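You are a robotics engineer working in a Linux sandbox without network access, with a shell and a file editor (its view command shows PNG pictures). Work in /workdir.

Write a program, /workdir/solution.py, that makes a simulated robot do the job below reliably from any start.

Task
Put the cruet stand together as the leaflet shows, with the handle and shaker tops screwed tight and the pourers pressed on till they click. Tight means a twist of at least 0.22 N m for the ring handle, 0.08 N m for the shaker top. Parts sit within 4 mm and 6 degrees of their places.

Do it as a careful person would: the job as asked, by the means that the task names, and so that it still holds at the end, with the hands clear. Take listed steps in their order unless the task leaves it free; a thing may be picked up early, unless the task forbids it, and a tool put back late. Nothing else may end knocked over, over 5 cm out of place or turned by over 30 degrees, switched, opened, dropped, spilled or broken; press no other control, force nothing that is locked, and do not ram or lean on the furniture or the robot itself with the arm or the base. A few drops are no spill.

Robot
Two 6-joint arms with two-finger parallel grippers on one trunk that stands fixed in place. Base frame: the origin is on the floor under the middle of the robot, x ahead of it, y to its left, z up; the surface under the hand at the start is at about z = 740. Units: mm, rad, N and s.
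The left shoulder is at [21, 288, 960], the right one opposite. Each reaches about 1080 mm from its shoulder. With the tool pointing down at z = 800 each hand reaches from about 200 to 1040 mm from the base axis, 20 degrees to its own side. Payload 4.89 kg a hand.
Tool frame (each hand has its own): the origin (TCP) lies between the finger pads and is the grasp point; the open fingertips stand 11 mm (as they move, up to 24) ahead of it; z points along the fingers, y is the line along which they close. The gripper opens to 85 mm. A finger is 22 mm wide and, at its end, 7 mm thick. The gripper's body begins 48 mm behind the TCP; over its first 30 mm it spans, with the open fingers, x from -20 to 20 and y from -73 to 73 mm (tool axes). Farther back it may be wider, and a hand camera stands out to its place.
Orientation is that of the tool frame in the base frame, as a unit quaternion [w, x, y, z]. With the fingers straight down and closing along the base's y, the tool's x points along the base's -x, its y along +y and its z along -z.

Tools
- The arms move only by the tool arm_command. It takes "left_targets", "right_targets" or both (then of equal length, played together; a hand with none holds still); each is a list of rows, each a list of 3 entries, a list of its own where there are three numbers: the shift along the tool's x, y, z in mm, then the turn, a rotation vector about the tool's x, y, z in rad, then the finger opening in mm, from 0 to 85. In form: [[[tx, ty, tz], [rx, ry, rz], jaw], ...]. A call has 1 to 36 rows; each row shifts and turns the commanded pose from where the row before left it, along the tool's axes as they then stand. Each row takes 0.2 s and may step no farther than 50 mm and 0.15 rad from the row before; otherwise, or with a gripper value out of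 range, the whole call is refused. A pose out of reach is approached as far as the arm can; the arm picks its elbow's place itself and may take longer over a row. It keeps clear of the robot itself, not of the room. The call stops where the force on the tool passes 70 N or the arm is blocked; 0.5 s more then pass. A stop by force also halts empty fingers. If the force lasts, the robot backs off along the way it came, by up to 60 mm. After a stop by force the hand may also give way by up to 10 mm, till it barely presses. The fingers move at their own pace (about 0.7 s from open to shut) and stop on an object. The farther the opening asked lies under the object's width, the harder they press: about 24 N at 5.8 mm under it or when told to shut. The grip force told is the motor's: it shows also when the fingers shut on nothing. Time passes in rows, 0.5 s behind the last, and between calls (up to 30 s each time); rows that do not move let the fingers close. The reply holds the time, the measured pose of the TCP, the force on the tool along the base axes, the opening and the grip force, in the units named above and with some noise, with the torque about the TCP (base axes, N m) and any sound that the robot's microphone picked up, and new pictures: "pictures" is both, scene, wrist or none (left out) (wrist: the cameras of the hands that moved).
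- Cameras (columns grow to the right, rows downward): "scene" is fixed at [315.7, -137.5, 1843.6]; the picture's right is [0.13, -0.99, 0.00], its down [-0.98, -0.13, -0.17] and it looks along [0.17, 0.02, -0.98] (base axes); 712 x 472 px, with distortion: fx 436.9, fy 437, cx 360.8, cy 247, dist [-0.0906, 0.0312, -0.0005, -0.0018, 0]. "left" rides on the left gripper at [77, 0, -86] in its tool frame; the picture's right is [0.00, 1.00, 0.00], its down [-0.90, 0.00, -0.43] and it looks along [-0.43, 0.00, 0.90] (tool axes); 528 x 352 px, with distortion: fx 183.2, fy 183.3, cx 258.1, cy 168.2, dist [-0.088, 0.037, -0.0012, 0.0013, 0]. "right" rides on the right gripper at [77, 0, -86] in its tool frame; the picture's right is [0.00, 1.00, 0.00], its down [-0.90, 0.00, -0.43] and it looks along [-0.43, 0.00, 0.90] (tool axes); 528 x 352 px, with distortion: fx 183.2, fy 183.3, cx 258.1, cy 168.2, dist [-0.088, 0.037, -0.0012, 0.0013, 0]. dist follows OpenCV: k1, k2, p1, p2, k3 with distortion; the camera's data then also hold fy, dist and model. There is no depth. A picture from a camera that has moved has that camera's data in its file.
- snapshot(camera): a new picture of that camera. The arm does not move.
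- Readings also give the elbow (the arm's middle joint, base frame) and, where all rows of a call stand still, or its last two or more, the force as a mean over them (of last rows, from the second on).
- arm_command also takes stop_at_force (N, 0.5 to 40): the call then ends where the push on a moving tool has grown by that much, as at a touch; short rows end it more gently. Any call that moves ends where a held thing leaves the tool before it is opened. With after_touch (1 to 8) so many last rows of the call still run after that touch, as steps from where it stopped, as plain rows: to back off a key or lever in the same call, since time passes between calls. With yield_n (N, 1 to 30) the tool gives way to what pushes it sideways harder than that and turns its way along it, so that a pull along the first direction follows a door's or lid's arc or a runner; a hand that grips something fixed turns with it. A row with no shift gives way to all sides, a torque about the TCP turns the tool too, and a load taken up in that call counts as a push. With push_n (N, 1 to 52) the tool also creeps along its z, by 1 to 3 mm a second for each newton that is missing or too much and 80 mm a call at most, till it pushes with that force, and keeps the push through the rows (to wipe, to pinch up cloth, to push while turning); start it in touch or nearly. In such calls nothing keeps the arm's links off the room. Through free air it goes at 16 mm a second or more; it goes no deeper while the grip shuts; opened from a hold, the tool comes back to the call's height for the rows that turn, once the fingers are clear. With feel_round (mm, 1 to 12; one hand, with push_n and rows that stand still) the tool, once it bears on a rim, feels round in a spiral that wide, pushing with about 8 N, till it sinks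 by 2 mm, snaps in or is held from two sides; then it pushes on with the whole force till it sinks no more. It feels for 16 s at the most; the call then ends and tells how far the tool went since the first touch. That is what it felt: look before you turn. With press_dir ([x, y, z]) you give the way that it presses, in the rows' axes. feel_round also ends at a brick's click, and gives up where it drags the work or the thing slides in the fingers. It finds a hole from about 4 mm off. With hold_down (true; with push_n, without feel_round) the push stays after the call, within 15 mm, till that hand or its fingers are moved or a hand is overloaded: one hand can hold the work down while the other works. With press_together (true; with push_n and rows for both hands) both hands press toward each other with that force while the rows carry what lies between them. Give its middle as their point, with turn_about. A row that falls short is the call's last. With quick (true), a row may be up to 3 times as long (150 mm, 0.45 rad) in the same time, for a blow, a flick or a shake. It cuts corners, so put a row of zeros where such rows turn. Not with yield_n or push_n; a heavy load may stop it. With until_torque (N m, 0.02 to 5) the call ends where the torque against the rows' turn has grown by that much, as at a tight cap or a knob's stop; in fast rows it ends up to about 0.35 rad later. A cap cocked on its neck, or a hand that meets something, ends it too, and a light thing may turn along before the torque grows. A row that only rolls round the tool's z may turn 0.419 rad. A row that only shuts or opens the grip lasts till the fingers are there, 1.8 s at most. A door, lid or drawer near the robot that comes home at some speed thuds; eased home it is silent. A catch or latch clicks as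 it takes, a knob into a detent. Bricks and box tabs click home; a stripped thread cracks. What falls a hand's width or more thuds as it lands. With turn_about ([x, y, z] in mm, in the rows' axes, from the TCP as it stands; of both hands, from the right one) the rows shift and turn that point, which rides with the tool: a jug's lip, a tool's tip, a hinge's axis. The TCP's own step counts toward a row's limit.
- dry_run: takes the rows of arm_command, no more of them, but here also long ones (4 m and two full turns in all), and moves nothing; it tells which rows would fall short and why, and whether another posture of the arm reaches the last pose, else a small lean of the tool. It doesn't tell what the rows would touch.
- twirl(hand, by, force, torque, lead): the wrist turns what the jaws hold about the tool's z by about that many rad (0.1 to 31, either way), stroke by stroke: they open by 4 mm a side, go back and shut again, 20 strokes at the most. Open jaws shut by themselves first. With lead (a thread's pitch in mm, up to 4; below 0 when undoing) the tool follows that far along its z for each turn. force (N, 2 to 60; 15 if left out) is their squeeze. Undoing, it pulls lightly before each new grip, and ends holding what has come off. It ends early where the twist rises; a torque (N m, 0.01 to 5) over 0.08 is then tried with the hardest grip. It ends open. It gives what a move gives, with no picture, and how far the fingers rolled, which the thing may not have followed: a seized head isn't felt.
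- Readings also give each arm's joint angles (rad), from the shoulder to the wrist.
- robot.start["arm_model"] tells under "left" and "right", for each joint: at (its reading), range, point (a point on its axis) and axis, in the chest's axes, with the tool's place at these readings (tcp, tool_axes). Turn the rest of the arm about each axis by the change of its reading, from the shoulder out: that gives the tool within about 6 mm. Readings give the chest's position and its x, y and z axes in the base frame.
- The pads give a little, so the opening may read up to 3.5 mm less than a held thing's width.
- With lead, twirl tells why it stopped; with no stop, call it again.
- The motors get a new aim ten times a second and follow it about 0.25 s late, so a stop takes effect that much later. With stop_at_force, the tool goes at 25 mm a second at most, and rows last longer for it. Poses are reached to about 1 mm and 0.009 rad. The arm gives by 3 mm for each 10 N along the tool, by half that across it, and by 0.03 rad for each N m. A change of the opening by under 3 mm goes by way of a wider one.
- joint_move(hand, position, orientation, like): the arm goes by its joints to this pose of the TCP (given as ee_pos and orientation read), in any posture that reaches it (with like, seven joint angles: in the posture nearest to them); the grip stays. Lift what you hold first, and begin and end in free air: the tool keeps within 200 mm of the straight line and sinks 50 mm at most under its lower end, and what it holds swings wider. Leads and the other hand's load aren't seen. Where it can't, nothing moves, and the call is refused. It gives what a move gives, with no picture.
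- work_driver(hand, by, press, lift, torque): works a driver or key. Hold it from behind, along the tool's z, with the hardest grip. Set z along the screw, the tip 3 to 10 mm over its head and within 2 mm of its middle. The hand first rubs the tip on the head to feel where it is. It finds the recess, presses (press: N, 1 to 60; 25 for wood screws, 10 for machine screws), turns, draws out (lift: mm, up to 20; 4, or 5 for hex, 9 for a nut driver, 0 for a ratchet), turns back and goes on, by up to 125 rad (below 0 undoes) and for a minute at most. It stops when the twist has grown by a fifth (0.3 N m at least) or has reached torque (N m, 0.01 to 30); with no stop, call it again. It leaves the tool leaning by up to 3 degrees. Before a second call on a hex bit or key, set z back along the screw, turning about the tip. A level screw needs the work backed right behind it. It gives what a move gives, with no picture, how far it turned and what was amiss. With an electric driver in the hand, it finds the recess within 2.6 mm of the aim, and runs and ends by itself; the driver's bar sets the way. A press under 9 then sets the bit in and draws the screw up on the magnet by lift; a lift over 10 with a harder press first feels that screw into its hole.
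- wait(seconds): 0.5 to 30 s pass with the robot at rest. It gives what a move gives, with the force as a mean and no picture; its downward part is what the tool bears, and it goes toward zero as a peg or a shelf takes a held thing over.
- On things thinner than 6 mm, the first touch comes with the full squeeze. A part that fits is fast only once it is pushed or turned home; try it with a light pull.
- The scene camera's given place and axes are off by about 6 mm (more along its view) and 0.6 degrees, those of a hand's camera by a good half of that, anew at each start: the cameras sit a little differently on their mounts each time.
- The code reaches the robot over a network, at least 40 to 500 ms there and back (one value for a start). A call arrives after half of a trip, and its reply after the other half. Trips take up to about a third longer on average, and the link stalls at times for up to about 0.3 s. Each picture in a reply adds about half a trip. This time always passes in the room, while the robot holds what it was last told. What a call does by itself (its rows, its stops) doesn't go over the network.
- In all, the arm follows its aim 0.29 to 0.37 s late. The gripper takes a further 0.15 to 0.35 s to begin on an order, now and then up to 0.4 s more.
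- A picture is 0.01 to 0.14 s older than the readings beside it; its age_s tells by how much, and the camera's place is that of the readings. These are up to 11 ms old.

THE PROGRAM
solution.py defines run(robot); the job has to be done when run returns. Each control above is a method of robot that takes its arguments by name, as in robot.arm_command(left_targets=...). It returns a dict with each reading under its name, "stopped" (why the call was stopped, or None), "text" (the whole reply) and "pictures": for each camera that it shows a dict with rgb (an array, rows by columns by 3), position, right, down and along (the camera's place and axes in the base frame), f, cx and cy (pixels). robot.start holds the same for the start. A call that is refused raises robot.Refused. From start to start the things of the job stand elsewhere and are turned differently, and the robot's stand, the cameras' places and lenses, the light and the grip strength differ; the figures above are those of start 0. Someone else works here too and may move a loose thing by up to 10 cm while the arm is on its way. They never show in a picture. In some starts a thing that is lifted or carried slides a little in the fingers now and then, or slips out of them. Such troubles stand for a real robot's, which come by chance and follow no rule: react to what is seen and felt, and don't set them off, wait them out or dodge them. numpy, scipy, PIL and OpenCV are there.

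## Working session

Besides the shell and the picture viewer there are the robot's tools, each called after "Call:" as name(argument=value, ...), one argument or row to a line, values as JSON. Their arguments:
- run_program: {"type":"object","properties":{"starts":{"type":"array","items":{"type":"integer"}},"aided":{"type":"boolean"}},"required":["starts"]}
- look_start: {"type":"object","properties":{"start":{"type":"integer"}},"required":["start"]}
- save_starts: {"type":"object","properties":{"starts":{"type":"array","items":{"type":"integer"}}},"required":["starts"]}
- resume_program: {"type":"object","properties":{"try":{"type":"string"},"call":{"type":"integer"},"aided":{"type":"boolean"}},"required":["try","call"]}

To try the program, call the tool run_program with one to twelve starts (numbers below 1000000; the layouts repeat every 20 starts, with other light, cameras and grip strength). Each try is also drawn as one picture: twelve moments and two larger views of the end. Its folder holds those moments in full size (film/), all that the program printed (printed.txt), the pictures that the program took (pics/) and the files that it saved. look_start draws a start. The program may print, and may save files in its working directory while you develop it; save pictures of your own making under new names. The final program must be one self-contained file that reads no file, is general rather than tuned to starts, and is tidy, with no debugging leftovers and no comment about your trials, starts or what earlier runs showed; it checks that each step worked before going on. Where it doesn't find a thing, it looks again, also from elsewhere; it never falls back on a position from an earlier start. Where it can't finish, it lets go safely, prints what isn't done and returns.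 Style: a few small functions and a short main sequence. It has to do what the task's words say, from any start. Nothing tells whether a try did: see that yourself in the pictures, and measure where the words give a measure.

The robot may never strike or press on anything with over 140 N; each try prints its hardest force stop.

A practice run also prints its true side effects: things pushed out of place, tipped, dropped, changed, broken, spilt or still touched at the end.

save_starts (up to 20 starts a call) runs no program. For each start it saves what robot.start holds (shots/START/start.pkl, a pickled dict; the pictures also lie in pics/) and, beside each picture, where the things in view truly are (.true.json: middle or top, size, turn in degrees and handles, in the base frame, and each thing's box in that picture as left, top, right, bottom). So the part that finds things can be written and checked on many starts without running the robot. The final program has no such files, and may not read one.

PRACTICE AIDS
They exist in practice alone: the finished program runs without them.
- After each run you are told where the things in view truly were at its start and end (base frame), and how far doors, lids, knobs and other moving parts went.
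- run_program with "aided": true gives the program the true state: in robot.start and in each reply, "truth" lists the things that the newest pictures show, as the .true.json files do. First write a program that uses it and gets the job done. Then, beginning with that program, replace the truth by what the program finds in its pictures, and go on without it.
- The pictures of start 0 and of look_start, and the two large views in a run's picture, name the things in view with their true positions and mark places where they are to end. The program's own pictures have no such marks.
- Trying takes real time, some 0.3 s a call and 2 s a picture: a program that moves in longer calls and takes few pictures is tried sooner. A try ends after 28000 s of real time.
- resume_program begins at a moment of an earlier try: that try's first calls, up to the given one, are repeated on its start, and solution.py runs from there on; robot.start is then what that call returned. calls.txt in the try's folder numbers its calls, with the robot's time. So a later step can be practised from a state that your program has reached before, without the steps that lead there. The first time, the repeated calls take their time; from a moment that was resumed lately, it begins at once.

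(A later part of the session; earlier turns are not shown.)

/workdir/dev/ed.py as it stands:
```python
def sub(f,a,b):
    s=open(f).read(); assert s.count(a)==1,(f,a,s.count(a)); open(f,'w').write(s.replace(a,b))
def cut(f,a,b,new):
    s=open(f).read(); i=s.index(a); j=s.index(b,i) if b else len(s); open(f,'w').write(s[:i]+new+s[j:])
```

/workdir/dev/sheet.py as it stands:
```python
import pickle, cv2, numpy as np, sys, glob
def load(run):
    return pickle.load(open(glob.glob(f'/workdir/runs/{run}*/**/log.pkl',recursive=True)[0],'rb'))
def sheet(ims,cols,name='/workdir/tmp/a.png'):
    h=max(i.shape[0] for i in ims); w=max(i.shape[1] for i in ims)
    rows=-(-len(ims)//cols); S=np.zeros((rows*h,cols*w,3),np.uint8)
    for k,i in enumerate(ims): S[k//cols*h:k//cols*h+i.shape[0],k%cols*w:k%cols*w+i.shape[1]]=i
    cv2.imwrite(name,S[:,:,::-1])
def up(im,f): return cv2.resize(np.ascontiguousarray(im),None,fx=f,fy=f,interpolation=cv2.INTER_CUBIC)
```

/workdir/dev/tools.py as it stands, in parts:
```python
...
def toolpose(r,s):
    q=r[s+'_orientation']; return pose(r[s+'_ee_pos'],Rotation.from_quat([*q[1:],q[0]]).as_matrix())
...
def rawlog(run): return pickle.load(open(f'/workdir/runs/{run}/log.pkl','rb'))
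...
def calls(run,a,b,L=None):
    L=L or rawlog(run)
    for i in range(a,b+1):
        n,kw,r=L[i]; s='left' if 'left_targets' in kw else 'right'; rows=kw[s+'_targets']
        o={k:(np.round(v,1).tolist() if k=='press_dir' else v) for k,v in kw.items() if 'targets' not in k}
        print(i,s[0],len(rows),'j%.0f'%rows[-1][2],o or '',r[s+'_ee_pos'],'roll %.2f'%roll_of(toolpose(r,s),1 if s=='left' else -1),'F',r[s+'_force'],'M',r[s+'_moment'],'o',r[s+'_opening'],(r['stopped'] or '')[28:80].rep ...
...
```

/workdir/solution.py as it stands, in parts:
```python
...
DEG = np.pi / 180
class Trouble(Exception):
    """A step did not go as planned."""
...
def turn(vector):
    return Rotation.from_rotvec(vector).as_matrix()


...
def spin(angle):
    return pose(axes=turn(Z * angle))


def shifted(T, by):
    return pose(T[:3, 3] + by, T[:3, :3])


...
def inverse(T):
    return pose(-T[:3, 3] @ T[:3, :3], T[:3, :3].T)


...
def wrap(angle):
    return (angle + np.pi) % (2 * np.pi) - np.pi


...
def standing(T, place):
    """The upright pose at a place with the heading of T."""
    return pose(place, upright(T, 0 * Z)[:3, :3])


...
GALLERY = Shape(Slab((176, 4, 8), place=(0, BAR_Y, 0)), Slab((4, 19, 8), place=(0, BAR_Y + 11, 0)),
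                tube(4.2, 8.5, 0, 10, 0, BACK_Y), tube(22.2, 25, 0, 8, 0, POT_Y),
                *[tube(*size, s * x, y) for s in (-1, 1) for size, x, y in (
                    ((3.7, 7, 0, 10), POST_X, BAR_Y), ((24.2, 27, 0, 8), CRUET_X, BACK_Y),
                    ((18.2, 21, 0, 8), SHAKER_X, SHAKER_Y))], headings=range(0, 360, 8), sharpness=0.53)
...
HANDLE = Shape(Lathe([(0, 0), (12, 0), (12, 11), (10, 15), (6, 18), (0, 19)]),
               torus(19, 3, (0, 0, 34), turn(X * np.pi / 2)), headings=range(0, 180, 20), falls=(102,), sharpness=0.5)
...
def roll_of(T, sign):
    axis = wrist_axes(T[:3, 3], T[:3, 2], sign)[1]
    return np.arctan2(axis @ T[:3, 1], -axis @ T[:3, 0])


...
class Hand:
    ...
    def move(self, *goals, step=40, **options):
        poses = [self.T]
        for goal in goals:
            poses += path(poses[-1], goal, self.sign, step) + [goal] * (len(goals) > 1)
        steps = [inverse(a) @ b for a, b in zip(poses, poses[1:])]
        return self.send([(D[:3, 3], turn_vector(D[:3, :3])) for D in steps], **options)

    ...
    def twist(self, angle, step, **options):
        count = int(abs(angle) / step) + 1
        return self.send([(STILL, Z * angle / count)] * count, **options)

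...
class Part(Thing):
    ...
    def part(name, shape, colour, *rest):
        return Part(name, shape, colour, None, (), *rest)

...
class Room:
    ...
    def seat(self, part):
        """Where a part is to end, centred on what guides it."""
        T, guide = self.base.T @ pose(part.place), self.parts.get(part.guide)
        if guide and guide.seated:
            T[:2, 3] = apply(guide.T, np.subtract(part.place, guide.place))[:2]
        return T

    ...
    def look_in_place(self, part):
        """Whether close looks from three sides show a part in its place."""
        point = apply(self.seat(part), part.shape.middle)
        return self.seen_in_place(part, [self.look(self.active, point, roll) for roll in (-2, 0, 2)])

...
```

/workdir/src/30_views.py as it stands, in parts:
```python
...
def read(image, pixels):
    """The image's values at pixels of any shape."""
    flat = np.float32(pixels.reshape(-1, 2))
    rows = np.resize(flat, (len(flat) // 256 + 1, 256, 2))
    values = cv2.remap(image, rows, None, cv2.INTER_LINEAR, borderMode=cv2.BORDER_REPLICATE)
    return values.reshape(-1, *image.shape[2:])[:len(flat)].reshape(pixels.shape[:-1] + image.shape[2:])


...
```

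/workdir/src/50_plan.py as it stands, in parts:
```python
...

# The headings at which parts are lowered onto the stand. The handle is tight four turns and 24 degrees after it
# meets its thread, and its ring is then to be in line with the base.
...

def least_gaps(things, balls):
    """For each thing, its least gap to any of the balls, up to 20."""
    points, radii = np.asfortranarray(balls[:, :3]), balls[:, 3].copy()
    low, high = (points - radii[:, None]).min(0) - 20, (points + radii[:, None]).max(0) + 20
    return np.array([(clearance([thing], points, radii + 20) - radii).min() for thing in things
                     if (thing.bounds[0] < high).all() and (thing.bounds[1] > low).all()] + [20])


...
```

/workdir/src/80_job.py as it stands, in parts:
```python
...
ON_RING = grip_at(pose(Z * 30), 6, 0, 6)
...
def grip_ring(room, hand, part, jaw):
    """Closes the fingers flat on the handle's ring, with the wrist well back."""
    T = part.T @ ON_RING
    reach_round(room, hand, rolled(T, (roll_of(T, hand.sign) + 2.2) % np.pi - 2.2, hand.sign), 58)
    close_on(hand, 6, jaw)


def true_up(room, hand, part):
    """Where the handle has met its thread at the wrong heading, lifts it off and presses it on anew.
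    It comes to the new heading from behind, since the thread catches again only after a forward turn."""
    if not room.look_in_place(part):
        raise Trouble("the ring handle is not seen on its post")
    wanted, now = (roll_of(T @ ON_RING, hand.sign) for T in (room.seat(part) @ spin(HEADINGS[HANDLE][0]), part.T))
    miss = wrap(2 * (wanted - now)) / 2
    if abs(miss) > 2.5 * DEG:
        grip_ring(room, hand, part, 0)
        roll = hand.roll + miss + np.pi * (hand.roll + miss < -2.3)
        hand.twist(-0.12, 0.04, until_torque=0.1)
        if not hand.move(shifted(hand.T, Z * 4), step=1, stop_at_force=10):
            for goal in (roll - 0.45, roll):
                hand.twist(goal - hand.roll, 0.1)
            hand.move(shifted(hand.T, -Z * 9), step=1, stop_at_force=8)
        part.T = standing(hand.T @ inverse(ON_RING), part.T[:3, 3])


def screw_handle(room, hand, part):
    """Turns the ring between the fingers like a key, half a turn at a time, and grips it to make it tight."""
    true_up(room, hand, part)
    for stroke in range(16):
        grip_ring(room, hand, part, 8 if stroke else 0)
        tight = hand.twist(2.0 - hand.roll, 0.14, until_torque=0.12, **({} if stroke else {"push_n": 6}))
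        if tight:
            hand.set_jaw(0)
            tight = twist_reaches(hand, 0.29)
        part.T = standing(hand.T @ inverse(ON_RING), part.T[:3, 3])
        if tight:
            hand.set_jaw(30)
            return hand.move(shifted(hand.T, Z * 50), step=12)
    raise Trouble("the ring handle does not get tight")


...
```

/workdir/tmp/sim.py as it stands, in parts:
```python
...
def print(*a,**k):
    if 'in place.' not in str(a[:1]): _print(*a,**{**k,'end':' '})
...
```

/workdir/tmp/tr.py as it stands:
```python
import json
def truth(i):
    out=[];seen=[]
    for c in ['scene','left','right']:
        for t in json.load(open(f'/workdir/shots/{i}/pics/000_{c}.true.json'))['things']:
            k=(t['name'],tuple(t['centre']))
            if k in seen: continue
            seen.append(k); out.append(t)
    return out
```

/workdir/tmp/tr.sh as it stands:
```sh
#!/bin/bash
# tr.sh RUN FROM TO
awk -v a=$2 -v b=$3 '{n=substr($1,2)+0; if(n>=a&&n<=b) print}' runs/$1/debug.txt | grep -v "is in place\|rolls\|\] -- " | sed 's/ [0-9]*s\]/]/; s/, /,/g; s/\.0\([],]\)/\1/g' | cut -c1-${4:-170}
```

Call:
run_program(
  starts=[12,13,14,15,16,17,18,19],
  aided=true,
)

```text
start 12: the program ran to its end; ended at 532 s after 199 calls; force stops 0; side effects: none; picture: runs/034_start12/film.png
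truly, at the start (base frame, mm): marble cruet base middle [636.0, 50.0, 816.0], turned -90.0 degrees; ring gallery middle [651.0, 478.0, 752.0], turned 145.0 degrees; wooden stem middle [781.0, 253.0, 791.0], turned -90.0 degrees; cork coaster middle [651.0, 291.0, 753.0], turned 83.0 degrees; green oil cruet middle [802.0, 86.0, 791.0], turned -9.0 degrees; cork coaster middle [555.0, 290.0, 753.0], turned 87.0 degrees; red vinegar cruet middle [642.0, -94.0, 800.0], turned 90.0 degrees; white salt shaker middle [780.0, -27.0, 775.0], turned -36.0 degrees; black pepper shaker middle [561.0, -133.0, 784.0], turned 176.0 degrees; yellow mustard pot middle [893.0, -221.0, 767.0], turned -145.0 degrees; blue pot liner middle [460.0, -89.0, 772.0], turned 31.0 degrees; yellow pot lid middle [464.0, -10.0, 754.0], turned -177.0 degrees; ring handle middle [483.0, 53.0, 768.0], turned -20.0 degrees; green pourer middle [693.0, -199.0, 769.0], turned 82.0 degrees; red pourer middle [741.0, -214.0, 769.0], turned -62.0 degrees; shaker top middle [406.0, -293.0, 747.0], turned -126.0 degrees
truly, at the end (base frame, mm): marble cruet base middle [636.0, 50.0, 816.0], turned -90.0 degrees; ring gallery middle [634.0, 51.0, 793.0], turned -90.0 degrees; wooden stem middle [661.0, 50.0, 840.0], turned -105.0 degrees; cork coaster middle [651.0, 291.0, 753.0], turned 83.0 degrees; green oil cruet middle [802.0, 86.0, 791.0], turned -9.0 degrees; cork coaster middle [555.0, 290.0, 753.0], turned 87.0 degrees; red vinegar cruet middle [642.0, -94.0, 800.0], turned 90.0 degrees; white salt shaker middle [780.0, -27.0, 775.0], turned -36.0 degrees; black pepper shaker middle [561.0, -133.0, 784.0], turned 176.0 degrees; yellow mustard pot middle [893.0, -221.0, 767.0], turned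 -145.0 degrees; blue pot liner middle [460.0, -89.0, 772.0], turned 31.0 degrees; yellow pot lid middle [464.0, -10.0, 754.0], turned -177.0 degrees; ring handle middle [661.0, 50.0, 911.0], turned 88.0 degrees; green pourer middle [693.0, -199.0, 769.0], turned 82.0 degrees; red pourer middle [741.0, -214.0, 769.0], turned -62.0 degrees; shaker top middle [406.0, -293.0, 747.0], turned -126.0 degrees
[108] OFFSET -12
[120] far true 12 believed 11.9
[126] close True true 12 believed 12.1
[126] far true 12 believed 12.1
[132] close True true 12 believed 11.8
[144] trued true 24 believed 23.7
[198] end true -2 believed -2.4
[199] real 856 s, cpu 35 s, 200 calls

start 13: the program ran to its end; ended at 496 s after 193 calls; force stops 0; side effects: none; picture: runs/034_start13/film.png
truly, at the start (base frame, mm): marble cruet base middle [732.0, 121.0, 816.0], turned -9.0 degrees; ring gallery middle [682.0, 513.0, 754.0], turned 30.0 degrees; wooden stem middle [787.0, 349.0, 791.0], turned -74.0 degrees; cork coaster middle [687.0, 347.0, 753.0], turned 158.0 degrees; green oil cruet middle [670.0, -352.0, 791.0], turned 57.0 degrees; cork coaster middle [507.0, 142.0, 744.0], turned -16.0 degrees; red vinegar cruet middle [678.0, -10.0, 791.0], turned -149.0 degrees; white salt shaker middle [532.0, -294.0, 775.0], turned 116.0 degrees; black pepper shaker middle [873.0, -280.0, 775.0], turned -172.0 degrees; yellow mustard pot middle [804.0, -39.0, 776.0], turned 14.0 degrees; blue pot liner middle [462.0, -65.0, 772.0], turned 39.0 degrees; yellow pot lid middle [938.0, -162.0, 754.0], turned -133.0 degrees; ring handle middle [579.0, 67.0, 768.0], turned -13.0 degrees; green pourer middle [521.0, 3.0, 760.0], turned 36.0 degrees; red pourer middle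 [720.0, -86.0, 769.0], turned -15.0 degrees; shaker top middle [512.0, -226.0, 747.0], turned -15.0 degrees
truly, at the end (base frame, mm): marble cruet base middle [732.0, 121.0, 816.0], turned -9.0 degrees; ring gallery middle [732.0, 120.0, 793.0], turned -8.0 degrees; wooden stem middle [735.0, 145.0, 840.0], turned -64.0 degrees; cork coaster middle [687.0, 347.0, 753.0], turned 158.0 degrees; green oil cruet middle [670.0, -352.0, 791.0], turned 57.0 degrees; cork coaster middle [507.0, 142.0, 744.0], turned -16.0 degrees; red vinegar cruet middle [678.0, -10.0, 791.0], turned -149.0 degrees; white salt shaker middle [532.0, -294.0, 775.0], turned 116.0 degrees; black pepper shaker middle [873.0, -280.0, 775.0], turned -172.0 degrees; yellow mustard pot middle [804.0, -39.0, 776.0], turned 14.0 degrees; blue pot liner middle [462.0, -65.0, 772.0], turned 39.0 degrees; yellow pot lid middle [938.0, -162.0, 754.0], turned -133.0 degrees; ring handle middle [735.0, 146.0, 911.0], turned -10.0 degrees; green pourer middle [521.0, 3.0, 760.0], turned 36.0 degrees; red pourer middle [720.0, -86.0, 769.0], turned -15.0 degrees; shaker top middle [512.0, -226.0, 747.0], turned -15.0 degrees
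[112] OFFSET 9
[125] far true 33 believed 36.1
[131] close True true 33 believed 33.3
[141] trued true 23 believed 23.8
[192] end true -1 believed -1.5
[193] real 766 s, cpu 34 s, 194 calls

start 14: the program ran to its end; ended at 463 s after 176 calls; force stops 0; side effects: none; picture: runs/034_start14/film.png
truly, at the start (base frame, mm): marble cruet base middle [647.0, 191.0, 816.0], turned -92.0 degrees; ring gallery middle [588.0, 521.0, 754.0], turned 148.0 degrees; wooden stem middle [737.0, 377.0, 791.0], turned -88.0 degrees; cork coaster middle [481.0, 276.0, 744.0], turned -39.0 degrees; green oil cruet middle [450.0, -31.0, 791.0], turned 72.0 degrees; cork coaster middle [788.0, 468.0, 750.0], turned 131.0 degrees; red vinegar cruet middle [713.0, -236.0, 791.0], turned 139.0 degrees; white salt shaker middle [620.0, -114.0, 784.0], turned -23.0 degrees; black pepper shaker middle [762.0, 231.0, 775.0], turned 120.0 degrees; yellow mustard pot middle [781.0, -82.0, 776.0], turned 23.0 degrees; blue pot liner middle [926.0, -86.0, 772.0], turned 101.0 degrees; yellow pot lid middle [438.0, 64.0, 754.0], turned -174.0 degrees; ring handle middle [757.0, 320.0, 768.0], turned 39.0 degrees; green pourer middle [703.0, -194.0, 750.0], turned -149.0 degrees; red pourer middle [548.0, 151.0, 760.0], turned -163.0 degrees; shaker top middle [754.0, 123.0, 747.0], turned -2.0 degrees
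truly, at the end (base frame, mm): marble cruet base middle [648.0, 191.0, 816.0], turned -92.0 degrees; ring gallery middle [646.0, 191.0, 793.0], turned -92.0 degrees; wooden stem middle [672.0, 191.0, 840.0], turned -107.0 degrees; cork coaster middle [481.0, 276.0, 744.0], turned -39.0 degrees; green oil cruet middle [450.0, -31.0, 791.0], turned 72.0 degrees; cork coaster middle [788.0, 468.0, 750.0], turned 131.0 degrees; red vinegar cruet middle [713.0, -236.0, 791.0], turned 139.0 degrees; white salt shaker middle [620.0, -114.0, 784.0], turned -23.0 degrees; black pepper shaker middle [762.0, 231.0, 775.0], turned 120.0 degrees; yellow mustard pot middle [781.0, -82.0, 776.0], turned 23.0 degrees; blue pot liner middle [926.0, -86.0, 772.0], turned 101.0 degrees; yellow pot lid middle [438.0, 64.0, 754.0], turned -174.0 degrees; ring handle middle [672.0, 190.0, 911.0], turned -96.0 degrees; green pourer middle [703.0, -194.0, 750.0], turned -149.0 degrees; red pourer middle [548.0, 151.0, 760.0], turned -163.0 degrees; shaker top middle [754.0, 123.0, 747.0], turned -2.0 degrees
[100] OFFSET 30
[112] far true 54 believed 58.5
[118] close True true 54 believed 54.6
[128] trued true 24 believed 23.6
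[175] end true -4 believed -5.4
[176] real 748 s, cpu 38 s, 177 calls

start 15: the program ran to its end; ended at 525 s after 187 calls; force stops 0; side effects: none; picture: runs/034_start15/film.png
truly, at the start (base frame, mm): marble cruet base middle [447.0, 101.0, 816.0], turned -99.0 degrees; ring gallery middle [553.0, 425.0, 754.0], turned 36.0 degrees; wooden stem middle [706.0, 286.0, 791.0], turned -85.0 degrees; cork coaster middle [616.0, 250.0, 753.0], turned -156.0 degrees; green oil cruet middle [664.0, -207.0, 800.0], turned 73.0 degrees; cork coaster middle [447.0, 272.0, 750.0], turned 94.0 degrees; red vinegar cruet middle [400.0, -111.0, 791.0], turned -162.0 degrees; white salt shaker middle [832.0, -227.0, 775.0], turned 86.0 degrees; black pepper shaker middle [609.0, 131.0, 775.0], turned 75.0 degrees; yellow mustard pot middle [730.0, 49.0, 767.0], turned 46.0 degrees; blue pot liner middle [663.0, 37.0, 772.0], turned 80.0 degrees; yellow pot lid middle [600.0, 12.0, 754.0], turned 179.0 degrees; ring handle middle [684.0, 140.0, 768.0], turned 14.0 degrees; green pourer middle [653.0, -324.0, 760.0], turned -60.0 degrees; red pourer middle [572.0, 73.0, 760.0], turned 84.0 degrees; shaker top middle [733.0, -137.0, 756.0], turned 79.0 degrees
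truly, at the end (base frame, mm): marble cruet base middle [447.0, 101.0, 816.0], turned -99.0 degrees; ring gallery middle [446.0, 101.0, 793.0], turned -99.0 degrees; wooden stem middle [471.0, 97.0, 840.0], turned -109.0 degrees; cork coaster middle [616.0, 250.0, 753.0], turned -156.0 degrees; green oil cruet middle [664.0, -207.0, 800.0], turned 73.0 degrees; cork coaster middle [447.0, 272.0, 750.0], turned 94.0 degrees; red vinegar cruet middle [400.0, -111.0, 791.0], turned -162.0 degrees; white salt shaker middle [832.0, -227.0, 775.0], turned 86.0 degrees; black pepper shaker middle [609.0, 131.0, 775.0], turned 75.0 degrees; yellow mustard pot middle [730.0, 49.0, 767.0], turned 46.0 degrees; blue pot liner middle [663.0, 37.0, 772.0], turned 80.0 degrees; yellow pot lid middle [600.0, 12.0, 754.0], turned 179.0 degrees; ring handle middle [472.0, 97.0, 911.0], turned -102.0 degrees; green pourer middle [653.0, -324.0, 760.0], turned -60.0 degrees; red pourer middle [572.0, 73.0, 760.0], turned 84.0 degrees; shaker top middle [733.0, -137.0, 756.0], turned 79.0 degrees
[106] OFFSET 9
[118] far true 33 believed 0.9
[124] close True true 33 believed 33.3
[134] trued true 25 believed 24.3
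[186] end true -3 believed -3.6
[187] real 772 s, cpu 35 s, 188 calls

start 16: the program ran to its end; ended at 462 s after 182 calls; force stops 0; side effects: none; picture: runs/034_start16/film.png
truly, at the start (base frame, mm): marble cruet base middle [617.0, 146.0, 816.0], turned -91.0 degrees; ring gallery middle [558.0, 572.0, 752.0], turned -134.0 degrees; wooden stem middle [732.0, 399.0, 791.0], turned -75.0 degrees; cork coaster middle [484.0, 164.0, 744.0], turned 133.0 degrees; green oil cruet middle [680.0, -116.0, 800.0], turned -130.0 degrees; cork coaster middle [558.0, 365.0, 753.0], turned 149.0 degrees; red vinegar cruet middle [764.0, -2.0, 800.0], turned 29.0 degrees; white salt shaker middle [430.0, -44.0, 775.0], turned -175.0 degrees; black pepper shaker middle [486.0, -101.0, 775.0], turned -73.0 degrees; yellow mustard pot middle [732.0, 98.0, 767.0], turned 43.0 degrees; blue pot liner middle [762.0, 210.0, 772.0], turned -86.0 degrees; yellow pot lid middle [557.0, -106.0, 763.0], turned 81.0 degrees; ring handle middle [479.0, 253.0, 768.0], turned 119.0 degrees; green pourer middle [976.0, -103.0, 760.0], turned -100.0 degrees; red pourer middle [490.0, 65.0, 760.0], turned -171.0 degrees; shaker top middle [865.0, -286.0, 747.0], turned 105.0 degrees
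truly, at the end (base frame, mm): marble cruet base middle [617.0, 146.0, 816.0], turned -91.0 degrees; ring gallery middle [615.0, 146.0, 793.0], turned -90.0 degrees; wooden stem middle [641.0, 146.0, 840.0], turned -105.0 degrees; cork coaster middle [484.0, 164.0, 744.0], turned 133.0 degrees; green oil cruet middle [680.0, -116.0, 800.0], turned -130.0 degrees; cork coaster middle [558.0, 365.0, 753.0], turned 149.0 degrees; red vinegar cruet middle [764.0, -2.0, 800.0], turned 29.0 degrees; white salt shaker middle [430.0, -44.0, 775.0], turned -175.0 degrees; black pepper shaker middle [486.0, -101.0, 775.0], turned -73.0 degrees; yellow mustard pot middle [732.0, 98.0, 767.0], turned 43.0 degrees; blue pot liner middle [762.0, 210.0, 772.0], turned -86.0 degrees; yellow pot lid middle [557.0, -106.0, 763.0], turned 81.0 degrees; ring handle middle [641.0, 146.0, 911.0], turned 87.0 degrees; green pourer middle [976.0, -103.0, 760.0], turned -100.0 degrees; red pourer middle [490.0, 65.0, 760.0], turned -171.0 degrees; shaker top middle [865.0, -286.0, 747.0], turned 105.0 degrees
[102] OFFSET 9
[114] far true 33 believed 10.4
[120] close True true 33 believed 31.7
[130] trued true 25 believed 24.2
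[181] end true -2 believed -3.7
[182] real 700 s, cpu 39 s, 183 calls

start 17: the program ran to its end; ended at 515 s after 185 calls; force stops 0; side effects: none; picture: runs/034_start17/film.png
truly, at the start (base frame, mm): marble cruet base middle [643.0, -2.0, 816.0], turned -101.0 degrees; ring gallery middle [775.0, 317.0, 754.0], turned 175.0 degrees; wooden stem middle [766.0, 170.0, 791.0], turned -90.0 degrees; cork coaster middle [697.0, 165.0, 753.0], turned -123.0 degrees; green oil cruet middle [756.0, -430.0, 791.0], turned 7.0 degrees; cork coaster middle [781.0, 56.0, 744.0], turned 25.0 degrees; red vinegar cruet middle [883.0, -242.0, 763.0], turned 111.0 degrees; white salt shaker middle [594.0, -470.0, 775.0], turned -81.0 degrees; black pepper shaker middle [508.0, -78.0, 775.0], turned -72.0 degrees; yellow mustard pot middle [890.0, -286.0, 767.0], turned 162.0 degrees; blue pot liner middle [789.0, -18.0, 772.0], turned 32.0 degrees; yellow pot lid middle [625.0, -244.0, 763.0], turned -20.0 degrees; ring handle middle [569.0, 261.0, 777.0], turned 92.0 degrees; green pourer middle [408.0, -68.0, 760.0], turned -153.0 degrees; red pourer middle [473.0, -382.0, 760.0], turned -38.0 degrees; shaker top middle [791.0, -78.0, 747.0], turned -77.0 degrees
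truly, at the end (base frame, mm): marble cruet base middle [644.0, -2.0, 816.0], turned -101.0 degrees; ring gallery middle [643.0, -1.0, 793.0], turned -101.0 degrees; wooden stem middle [668.0, -7.0, 840.0], turned -100.0 degrees; cork coaster middle [697.0, 165.0, 753.0], turned -123.0 degrees; green oil cruet middle [756.0, -430.0, 791.0], turned 7.0 degrees; cork coaster middle [781.0, 56.0, 744.0], turned 25.0 degrees; red vinegar cruet middle [883.0, -242.0, 763.0], turned 111.0 degrees; white salt shaker middle [594.0, -470.0, 775.0], turned -81.0 degrees; black pepper shaker middle [508.0, -78.0, 775.0], turned -72.0 degrees; yellow mustard pot middle [890.0, -286.0, 767.0], turned 162.0 degrees; blue pot liner middle [789.0, -18.0, 772.0], turned 32.0 degrees; yellow pot lid middle [625.0, -244.0, 763.0], turned -20.0 degrees; ring handle middle [668.0, -6.0, 911.0], turned 75.0 degrees; green pourer middle [408.0, -68.0, 760.0], turned -153.0 degrees; red pourer middle [473.0, -382.0, 760.0], turned -38.0 degrees; shaker top middle [791.0, -78.0, 747.0], turned -77.0 degrees
[103] OFFSET 6
[116] far true 29 believed 9.8
[122] close True true 29 believed 29.6
[132] trued true 23 believed 23.7
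[184] end true -4 believed -4.5
[185] real 793 s, cpu 43 s, 186 calls

start 18: the program ran to its end; ended at 538 s after 184 calls; force stops 0; side effects: none; picture: runs/034_start18/film.png
truly, at the start (base frame, mm): marble cruet base middle [754.0, 150.0, 816.0], turned -91.0 degrees; ring gallery middle [709.0, 589.0, 752.0], turned 148.0 degrees; wooden stem middle [865.0, 390.0, 791.0], turned -80.0 degrees; cork coaster middle [601.0, 87.0, 744.0], turned 78.0 degrees; green oil cruet middle [904.0, -171.0, 800.0], turned -176.0 degrees; cork coaster middle [880.0, 190.0, 744.0], turned 158.0 degrees; red vinegar cruet middle [866.0, -95.0, 800.0], turned -90.0 degrees; white salt shaker middle [862.0, 86.0, 775.0], turned 155.0 degrees; black pepper shaker middle [761.0, -63.0, 784.0], turned -170.0 degrees; yellow mustard pot middle [871.0, -259.0, 767.0], turned -143.0 degrees; blue pot liner middle [628.0, 199.0, 772.0], turned -121.0 degrees; yellow pot lid middle [797.0, -258.0, 754.0], turned 168.0 degrees; ring handle middle [589.0, 286.0, 748.0], turned -39.0 degrees; green pourer middle [460.0, 76.0, 760.0], turned 147.0 degrees; red pourer middle [568.0, -299.0, 760.0], turned 132.0 degrees; shaker top middle [764.0, -127.0, 756.0], turned -65.0 degrees
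truly, at the end (base frame, mm): marble cruet base middle [754.0, 150.0, 816.0], turned -91.0 degrees; ring gallery middle [752.0, 150.0, 793.0], turned -92.0 degrees; wooden stem middle [779.0, 150.0, 840.0], turned -96.0 degrees; cork coaster middle [601.0, 87.0, 744.0], turned 78.0 degrees; green oil cruet middle [904.0, -171.0, 800.0], turned -176.0 degrees; cork coaster middle [880.0, 190.0, 744.0], turned 158.0 degrees; red vinegar cruet middle [866.0, -95.0, 800.0], turned -90.0 degrees; white salt shaker middle [862.0, 86.0, 775.0], turned 155.0 degrees; black pepper shaker middle [761.0, -63.0, 784.0], turned -170.0 degrees; yellow mustard pot middle [871.0, -259.0, 767.0], turned -143.0 degrees; blue pot liner middle [628.0, 199.0, 772.0], turned -121.0 degrees; yellow pot lid middle [797.0, -258.0, 754.0], turned 168.0 degrees; ring handle middle [779.0, 149.0, 911.0], turned 94.0 degrees; green pourer middle [460.0, 76.0, 760.0], turned 147.0 degrees; red pourer middle [568.0, -299.0, 760.0], turned 132.0 degrees; shaker top middle [764.0, -127.0, 756.0], turned -65.0 degrees
[112] OFFSET 9
[125] far true 27 believed 10.0
[131] close True true 27 believed 23.6
[132] trued true 27 believed 23.6
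[183] end true 5 believed 5.1
[184] real 769 s, cpu 35 s, 185 calls

start 19: the program ran to its end; ended at 740 s after 222 calls; force stops 0; side effects: none; picture: runs/034_start19/film.png
truly, at the start (base frame, mm): marble cruet base middle [649.0, 147.0, 816.0], turned -30.0 degrees; ring gallery middle [680.0, 529.0, 754.0], turned 133.0 degrees; wooden stem middle [732.0, 349.0, 791.0], turned -88.0 degrees; cork coaster middle [430.0, 241.0, 744.0], turned -47.0 degrees; green oil cruet middle [363.0, -102.0, 791.0], turned -174.0 degrees; cork coaster middle [551.0, 368.0, 753.0], turned -3.0 degrees; red vinegar cruet middle [525.0, -189.0, 800.0], turned 15.0 degrees; white salt shaker middle [628.0, -282.0, 775.0], turned 83.0 degrees; black pepper shaker middle [713.0, -282.0, 775.0], turned -55.0 degrees; yellow mustard pot middle [814.0, -231.0, 767.0], turned -135.0 degrees; blue pot liner middle [657.0, -49.0, 781.0], turned 16.0 degrees; yellow pot lid middle [483.0, -127.0, 763.0], turned 180.0 degrees; ring handle middle [348.0, 227.0, 768.0], turned 168.0 degrees; green pourer middle [847.0, -103.0, 760.0], turned 172.0 degrees; red pourer middle [417.0, 136.0, 760.0], turned 101.0 degrees; shaker top middle [437.0, -229.0, 747.0], turned -76.0 degrees
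truly, at the end (base frame, mm): marble cruet base middle [649.0, 146.0, 816.0], turned -31.0 degrees; ring gallery middle [648.0, 144.0, 793.0], turned -31.0 degrees; wooden stem middle [661.0, 168.0, 840.0], turned -103.0 degrees; cork coaster middle [430.0, 241.0, 744.0], turned -47.0 degrees; green oil cruet middle [363.0, -102.0, 791.0], turned -174.0 degrees; cork coaster middle [551.0, 368.0, 753.0], turned -3.0 degrees; red vinegar cruet middle [525.0, -189.0, 800.0], turned 15.0 degrees; white salt shaker middle [628.0, -282.0, 775.0], turned 83.0 degrees; black pepper shaker middle [713.0, -282.0, 775.0], turned -55.0 degrees; yellow mustard pot middle [814.0, -231.0, 767.0], turned -135.0 degrees; blue pot liner middle [657.0, -49.0, 781.0], turned 16.0 degrees; yellow pot lid middle [483.0, -127.0, 763.0], turned 180.0 degrees; ring handle middle [661.0, 167.0, 911.0], turned 150.0 degrees; green pourer middle [847.0, -103.0, 760.0], turned 172.0 degrees; red pourer middle [417.0, 136.0, 760.0], turned 101.0 degrees; shaker top middle [437.0, -229.0, 747.0], turned -76.0 degrees
[64] Trouble: the left hand was stopped: stopped in row 2 (left hand): it sank and bears again, or is held from two sides; the commanded pose is now the measured one.
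[140] OFFSET 4
[153] far true 30 believed 34.2
[159] close True true 30 believed 29.3
[169] trued true 24 believed 23.8
[221] end true 1 believed 0.6
[222] real 1126 s, cpu 73 s, 223 calls
```

```bash
cd /workdir; tmp/tr.sh 034_start19 40 112; python3 - <<'EOF'
exec(open('/workdir/dev/tools.py').read())
L=rawlog('034_start19'); calls('',52,68,L)
for run in ('034_start12','034_start13','034_start14','034_start15','034_start16','034_start17','034_start19'):
    L=rawlog(run); k=[i for i,x in enumerate(L) if x[1].get('until_torque')==0.1][0]; b=[t for x in L[-8:] for t in x[2].get('truth') or [] if 'base' in t['name']][0]['yaw']
    o=[]
    for n,kw,r in L[k-1:k+5]:
        s='left' if 'left_targets' in kw else 'right'; T=toolpose(r,s); o.append('%s%.1f z%.1f'%('*'*bool(r['stopped']),(np.degrees(np.arctan2(T[1,0],T[0,0]))-b+90)%180-90,T[2,3]))
    print(run,' | '.join(o))
EOF
```

```text
[41]   find True [('base',([649,147,816],0)),('board',([616,-100,744],0)),('board',([629,425,744],0)),('left coaster',([551,368,754],0)),('right coaster',([430,241,745],0
[46]   confirm base True [649,147,816.5] lean 0.0 merit [[0.9,684],[0.97,693]] err [-0,0,0.5] tilt 0
[46] pick gallery [680.3,530.4,754] lean 0 left tilt 0 w34/50
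[51]   confirm gallery True [679.4,529.4,754] lean 0.0 merit [[1.08,875],[1.14,792]] err [-0.6,0.4,0] tilt 0
[55]   picked True opening 34.6
[59]   before err [-0,-0,-0.2] tilt 0 lean 0.1
[64] Trouble: the left hand was stopped: stopped in row 2 (left hand): it sank and bears again,or is held from two sides; the commanded pose is now the measured one.
[73]   find False [('gallery',([667,127,745],0))]
[98]   find True [('gallery',([648,144,795],1))]
[98] find cpu 23
[102]   confirm base True [648.8,145.4,816.5] lean 0.0 merit [[0.93,493],[0.75,502]] err [-0.2,-0.6,0.5] tilt 0
[102]   stand gallery off [-0,0,0]  err [-0.1,-0.1,0] tilt 0
[107]   confirm base True [648.7,145.7,816.5] lean 0.0 merit [[0.71,532],[0.84,507]] err [-0.3,-0.3,0.5] tilt 0
[107] pick stem [731.7,348.9,791.5] lean 0 left tilt 0 w18/34
[112]   confirm stem True [731.2,348.7,791.5] lean 0.0 merit [[1.28,95],[1.13,95]] err [-0.8,-0.3,0.5] tilt 0
52 l 8 j50 {'stop_at_force': 8} [664.3, 550.5, 773.8] roll -1.13 F [0.3, -0.1, -0.6] M [0.01, -0.03, 0.01] o 50.2 
53 l 1 j50  [663.5, 549.3, 772.8] roll -1.13 F [-0.8, 0.1, 0.0] M [-0.01, -0.02, 0.02] o 50.2 
54 l 2 j0  [663.4, 549.2, 773.2] roll -1.12 F [0.9, 0.8, -0.3] M [0.02, -0.03, 0.01] o 34.6 
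55 l 3 j0  [662.8, 547.9, 803.5] roll -1.12 F [-0.1, 0.8, -1.3] M [0.02, -0.02, 0.01] o 34.6 
56 l 29 j0  [669.5, 133.0, 956.9] roll 1.04 F [-0.1, 0.5, -1.2] M [-0.03, -0.01, 0.01] o 34.6 
57 l 1 j0 {'pictures': 'wrist'} [669.5, 133.0, 956.9] roll 1.04 F [0.4, -0.8, -1.3] M [-0.01, -0.02, 0.02] o 34.6 
58 l 6 j0  [668.9, 130.9, 942.1] roll 1.04 F [1.1, -0.5, -0.8] M [-0.03, -0.05, 0.0] o 34.6 
59 l 1 j0 {'pictures': 'wrist'} [668.9, 130.9, 942.1] roll 1.04 F [0.6, -0.5, -1.5] M [-0.03, -0.01, -0.01] o 34.6 
60 l 5 j0 {'stop_at_force': 8} [669.1, 131.8, 921.4] roll 1.04 F [1.0, 0.1, -1.1] M [-0.05, -0.03, 0.02] o 34.6 
61 l 36 j0 {'stop_at_force': 6} [668.7, 132.0, 868.5] roll 1.04 F [0.3, -3.4, -0.9] M [-0.07, -0.03, 0.05] o 34.6 
62 l 36 j0 {'stop_at_force': 6} [668.8, 131.6, 820.6] roll 1.03 F [-0.4, -0.5, -0.8] M [-0.09, -0.07, 0.09] o 34.6 ): the force on the tool changed by as much as was a
63 l 9 j0 {'stop_at_force': 10} [668.9, 131.3, 819.7] roll 1.04 F [-1.0, -2.0, -1.3] M [-0.11, -0.1, 0.19] o 34.6 : the force on the tool changed by as much as was as
64 l 2 j0 {'push_n': 8, 'feel_round': 4, 'press_dir': [0.0, 0.0, 1.0]} [666.2, 128.3, 821.9] roll 1.05 F [-3.4, -2.0, 8.1] M [-0.01, 0.16, 0.03] o 0.0 : it sank and bears again, or is held from two sides
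65 l 1 j0  [666.7, 128.5, 822.0] roll 1.06 F [-4.4, -1.5, 7.2] M [0.01, 0.1, 0.07] o 0.0 
66 l 2 j9  [667.0, 129.0, 822.4] roll 1.06 F [0.6, 0.4, 2.3] M [0.01, 0.0, -0.04] o 10.2 
67 l 4 j9  [666.6, 129.4, 848.3] roll 1.06 F [0.0, -0.5, 0.6] M [0.03, -0.02, 0.0] o 10.2 
68 l 29 j9  [668.2, 126.6, 939.5] roll -2.10 F [1.1, -0.1, 0.1] M [-0.04, 0.01, 0.01] o 10.2 
034_start12 11.8 z930.9 | *15.0 z930.9 | 15.0 z935.3 | 50.1 z934.1 | 23.6 z935.0 | *23.7 z931.2
034_start13 33.7 z931.5 | *36.8 z931.5 | 36.8 z934.9 | 50.3 z935.0 | 24.3 z935.4 | *24.3 z931.8
034_start14 54.4 z930.9 | *57.2 z930.9 | 57.3 z934.8 | 49.4 z935.2 | 23.6 z934.9 | *23.6 z931.0
034_start15 33.6 z930.8 | *36.6 z930.8 | 36.5 z935.1 | 49.9 z934.7 | 24.5 z934.4 | *24.6 z931.0
034_start16 32.2 z930.2 | *36.2 z930.2 | 36.2 z934.7 | 50.1 z934.4 | 24.7 z933.6 | *24.7 z930.4
034_start17 29.3 z931.2 | *32.6 z931.2 | 32.8 z934.8 | 49.3 z935.3 | 23.5 z934.8 | *23.5 z931.2
034_start19 29.3 z931.4 | *32.8 z931.4 | 32.7 z935.8 | 49.9 z935.3 | 23.9 z935.8 | *23.9 z931.6
```

```bash
cd /workdir; python3 - <<'EOF'
exec(open('/workdir/dev/ed.py').read())
cut('src/80_job.py','def true_up(','def screw_handle(','''def true_up(room, hand, part):
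    """Feels for the start of the handle's thread. Where that is at the wrong heading, lifts the handle and presses
    it on anew, coming from behind, since the thread catches again only after a forward turn."""
    if not room.look_in_place(part):
        raise Trouble("the ring handle is not seen on its post")
    grip_ring(room, hand, part, 0)
    hand.twist(-0.2, 0.04, until_torque=0.1)
    miss = wrap(2 * (roll_of(room.seat(part) @ spin(THREAD_START) @ ON_RING, hand.sign) - hand.roll)) / 2
    roll = hand.roll + miss + np.pi * (hand.roll + miss < -2.3)
    if abs(miss) > 2 * DEG and not hand.move(shifted(hand.T, Z * 4), step=1, stop_at_force=10):
        for goal in (roll - 0.45, roll):
            hand.twist(goal - hand.roll, 0.1)
        hand.move(shifted(hand.T, -Z * 9), step=1, stop_at_force=8)
    part.T = standing(hand.T @ inverse(ON_RING), part.T[:3, 3])


''')
cut('src/50_plan.py','# The headings at which parts','def least_gaps','''# The handle is tight four turns and 26 degrees from the start of its thread, which lies 3 degrees behind the heading
# at which it is lowered. Its ring is then to be in line with the base.
THREAD_START = 26 * DEG
ANY_HEADING = np.arange(24) * np.pi / 12
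HEADINGS = {GALLERY: [0.0], HANDLE: THREAD_START - 3 * DEG + np.array([0, np.pi])}


''')
EOF
sed -n '/^def grip_ring/,/^def screw_top/p' src/80_job.py; awk 'length>120' src/*.py; cat src/*.py > solution.py; python3 -m py_compile solution.py && cp solution.py tmp/solution_035.py
```

```text
def grip_ring(room, hand, part, jaw):
    """Closes the fingers flat on the handle's ring, with the wrist well back."""
    T = part.T @ ON_RING
    reach_round(room, hand, rolled(T, (roll_of(T, hand.sign) + 2.2) % np.pi - 2.2, hand.sign), 58)
    close_on(hand, 6, jaw)


def true_up(room, hand, part):
    """Feels for the start of the handle's thread. Where that is at the wrong heading, lifts the handle and presses
    it on anew, coming from behind, since the thread catches again only after a forward turn."""
    if not room.look_in_place(part):
        raise Trouble("the ring handle is not seen on its post")
    grip_ring(room, hand, part, 0)
    hand.twist(-0.2, 0.04, until_torque=0.1)
    miss = wrap(2 * (roll_of(room.seat(part) @ spin(THREAD_START) @ ON_RING, hand.sign) - hand.roll)) / 2
    roll = hand.roll + miss + np.pi * (hand.roll + miss < -2.3)
    if abs(miss) > 2 * DEG and not hand.move(shifted(hand.T, Z * 4), step=1, stop_at_force=10):
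        for goal in (roll - 0.45, roll):
            hand.twist(goal - hand.roll, 0.1)
        hand.move(shifted(hand.T, -Z * 9), step=1, stop_at_force=8)
    part.T = standing(hand.T @ inverse(ON_RING), part.T[:3, 3])


def screw_handle(room, hand, part):
    """Turns the ring between the fingers like a key, half a turn at a time, and grips it to make it tight."""
    true_up(room, hand, part)
    for stroke in range(16):
        grip_ring(room, hand, part, 8 if stroke else 0)
        tight = hand.twist(2.0 - hand.roll, 0.14, until_torque=0.12, **({} if stroke else {"push_n": 6}))
        if tight:
            hand.set_jaw(0)
            tight = twist_reaches(hand, 0.29)
        part.T = standing(hand.T @ inverse(ON_RING), part.T[:3, 3])
        if tight:
            hand.set_jaw(30)
            return hand.move(shifted(hand.T, Z * 50), step=12)
    raise Trouble("the ring handle does not get tight")


def screw_top(room, hand, part):
```

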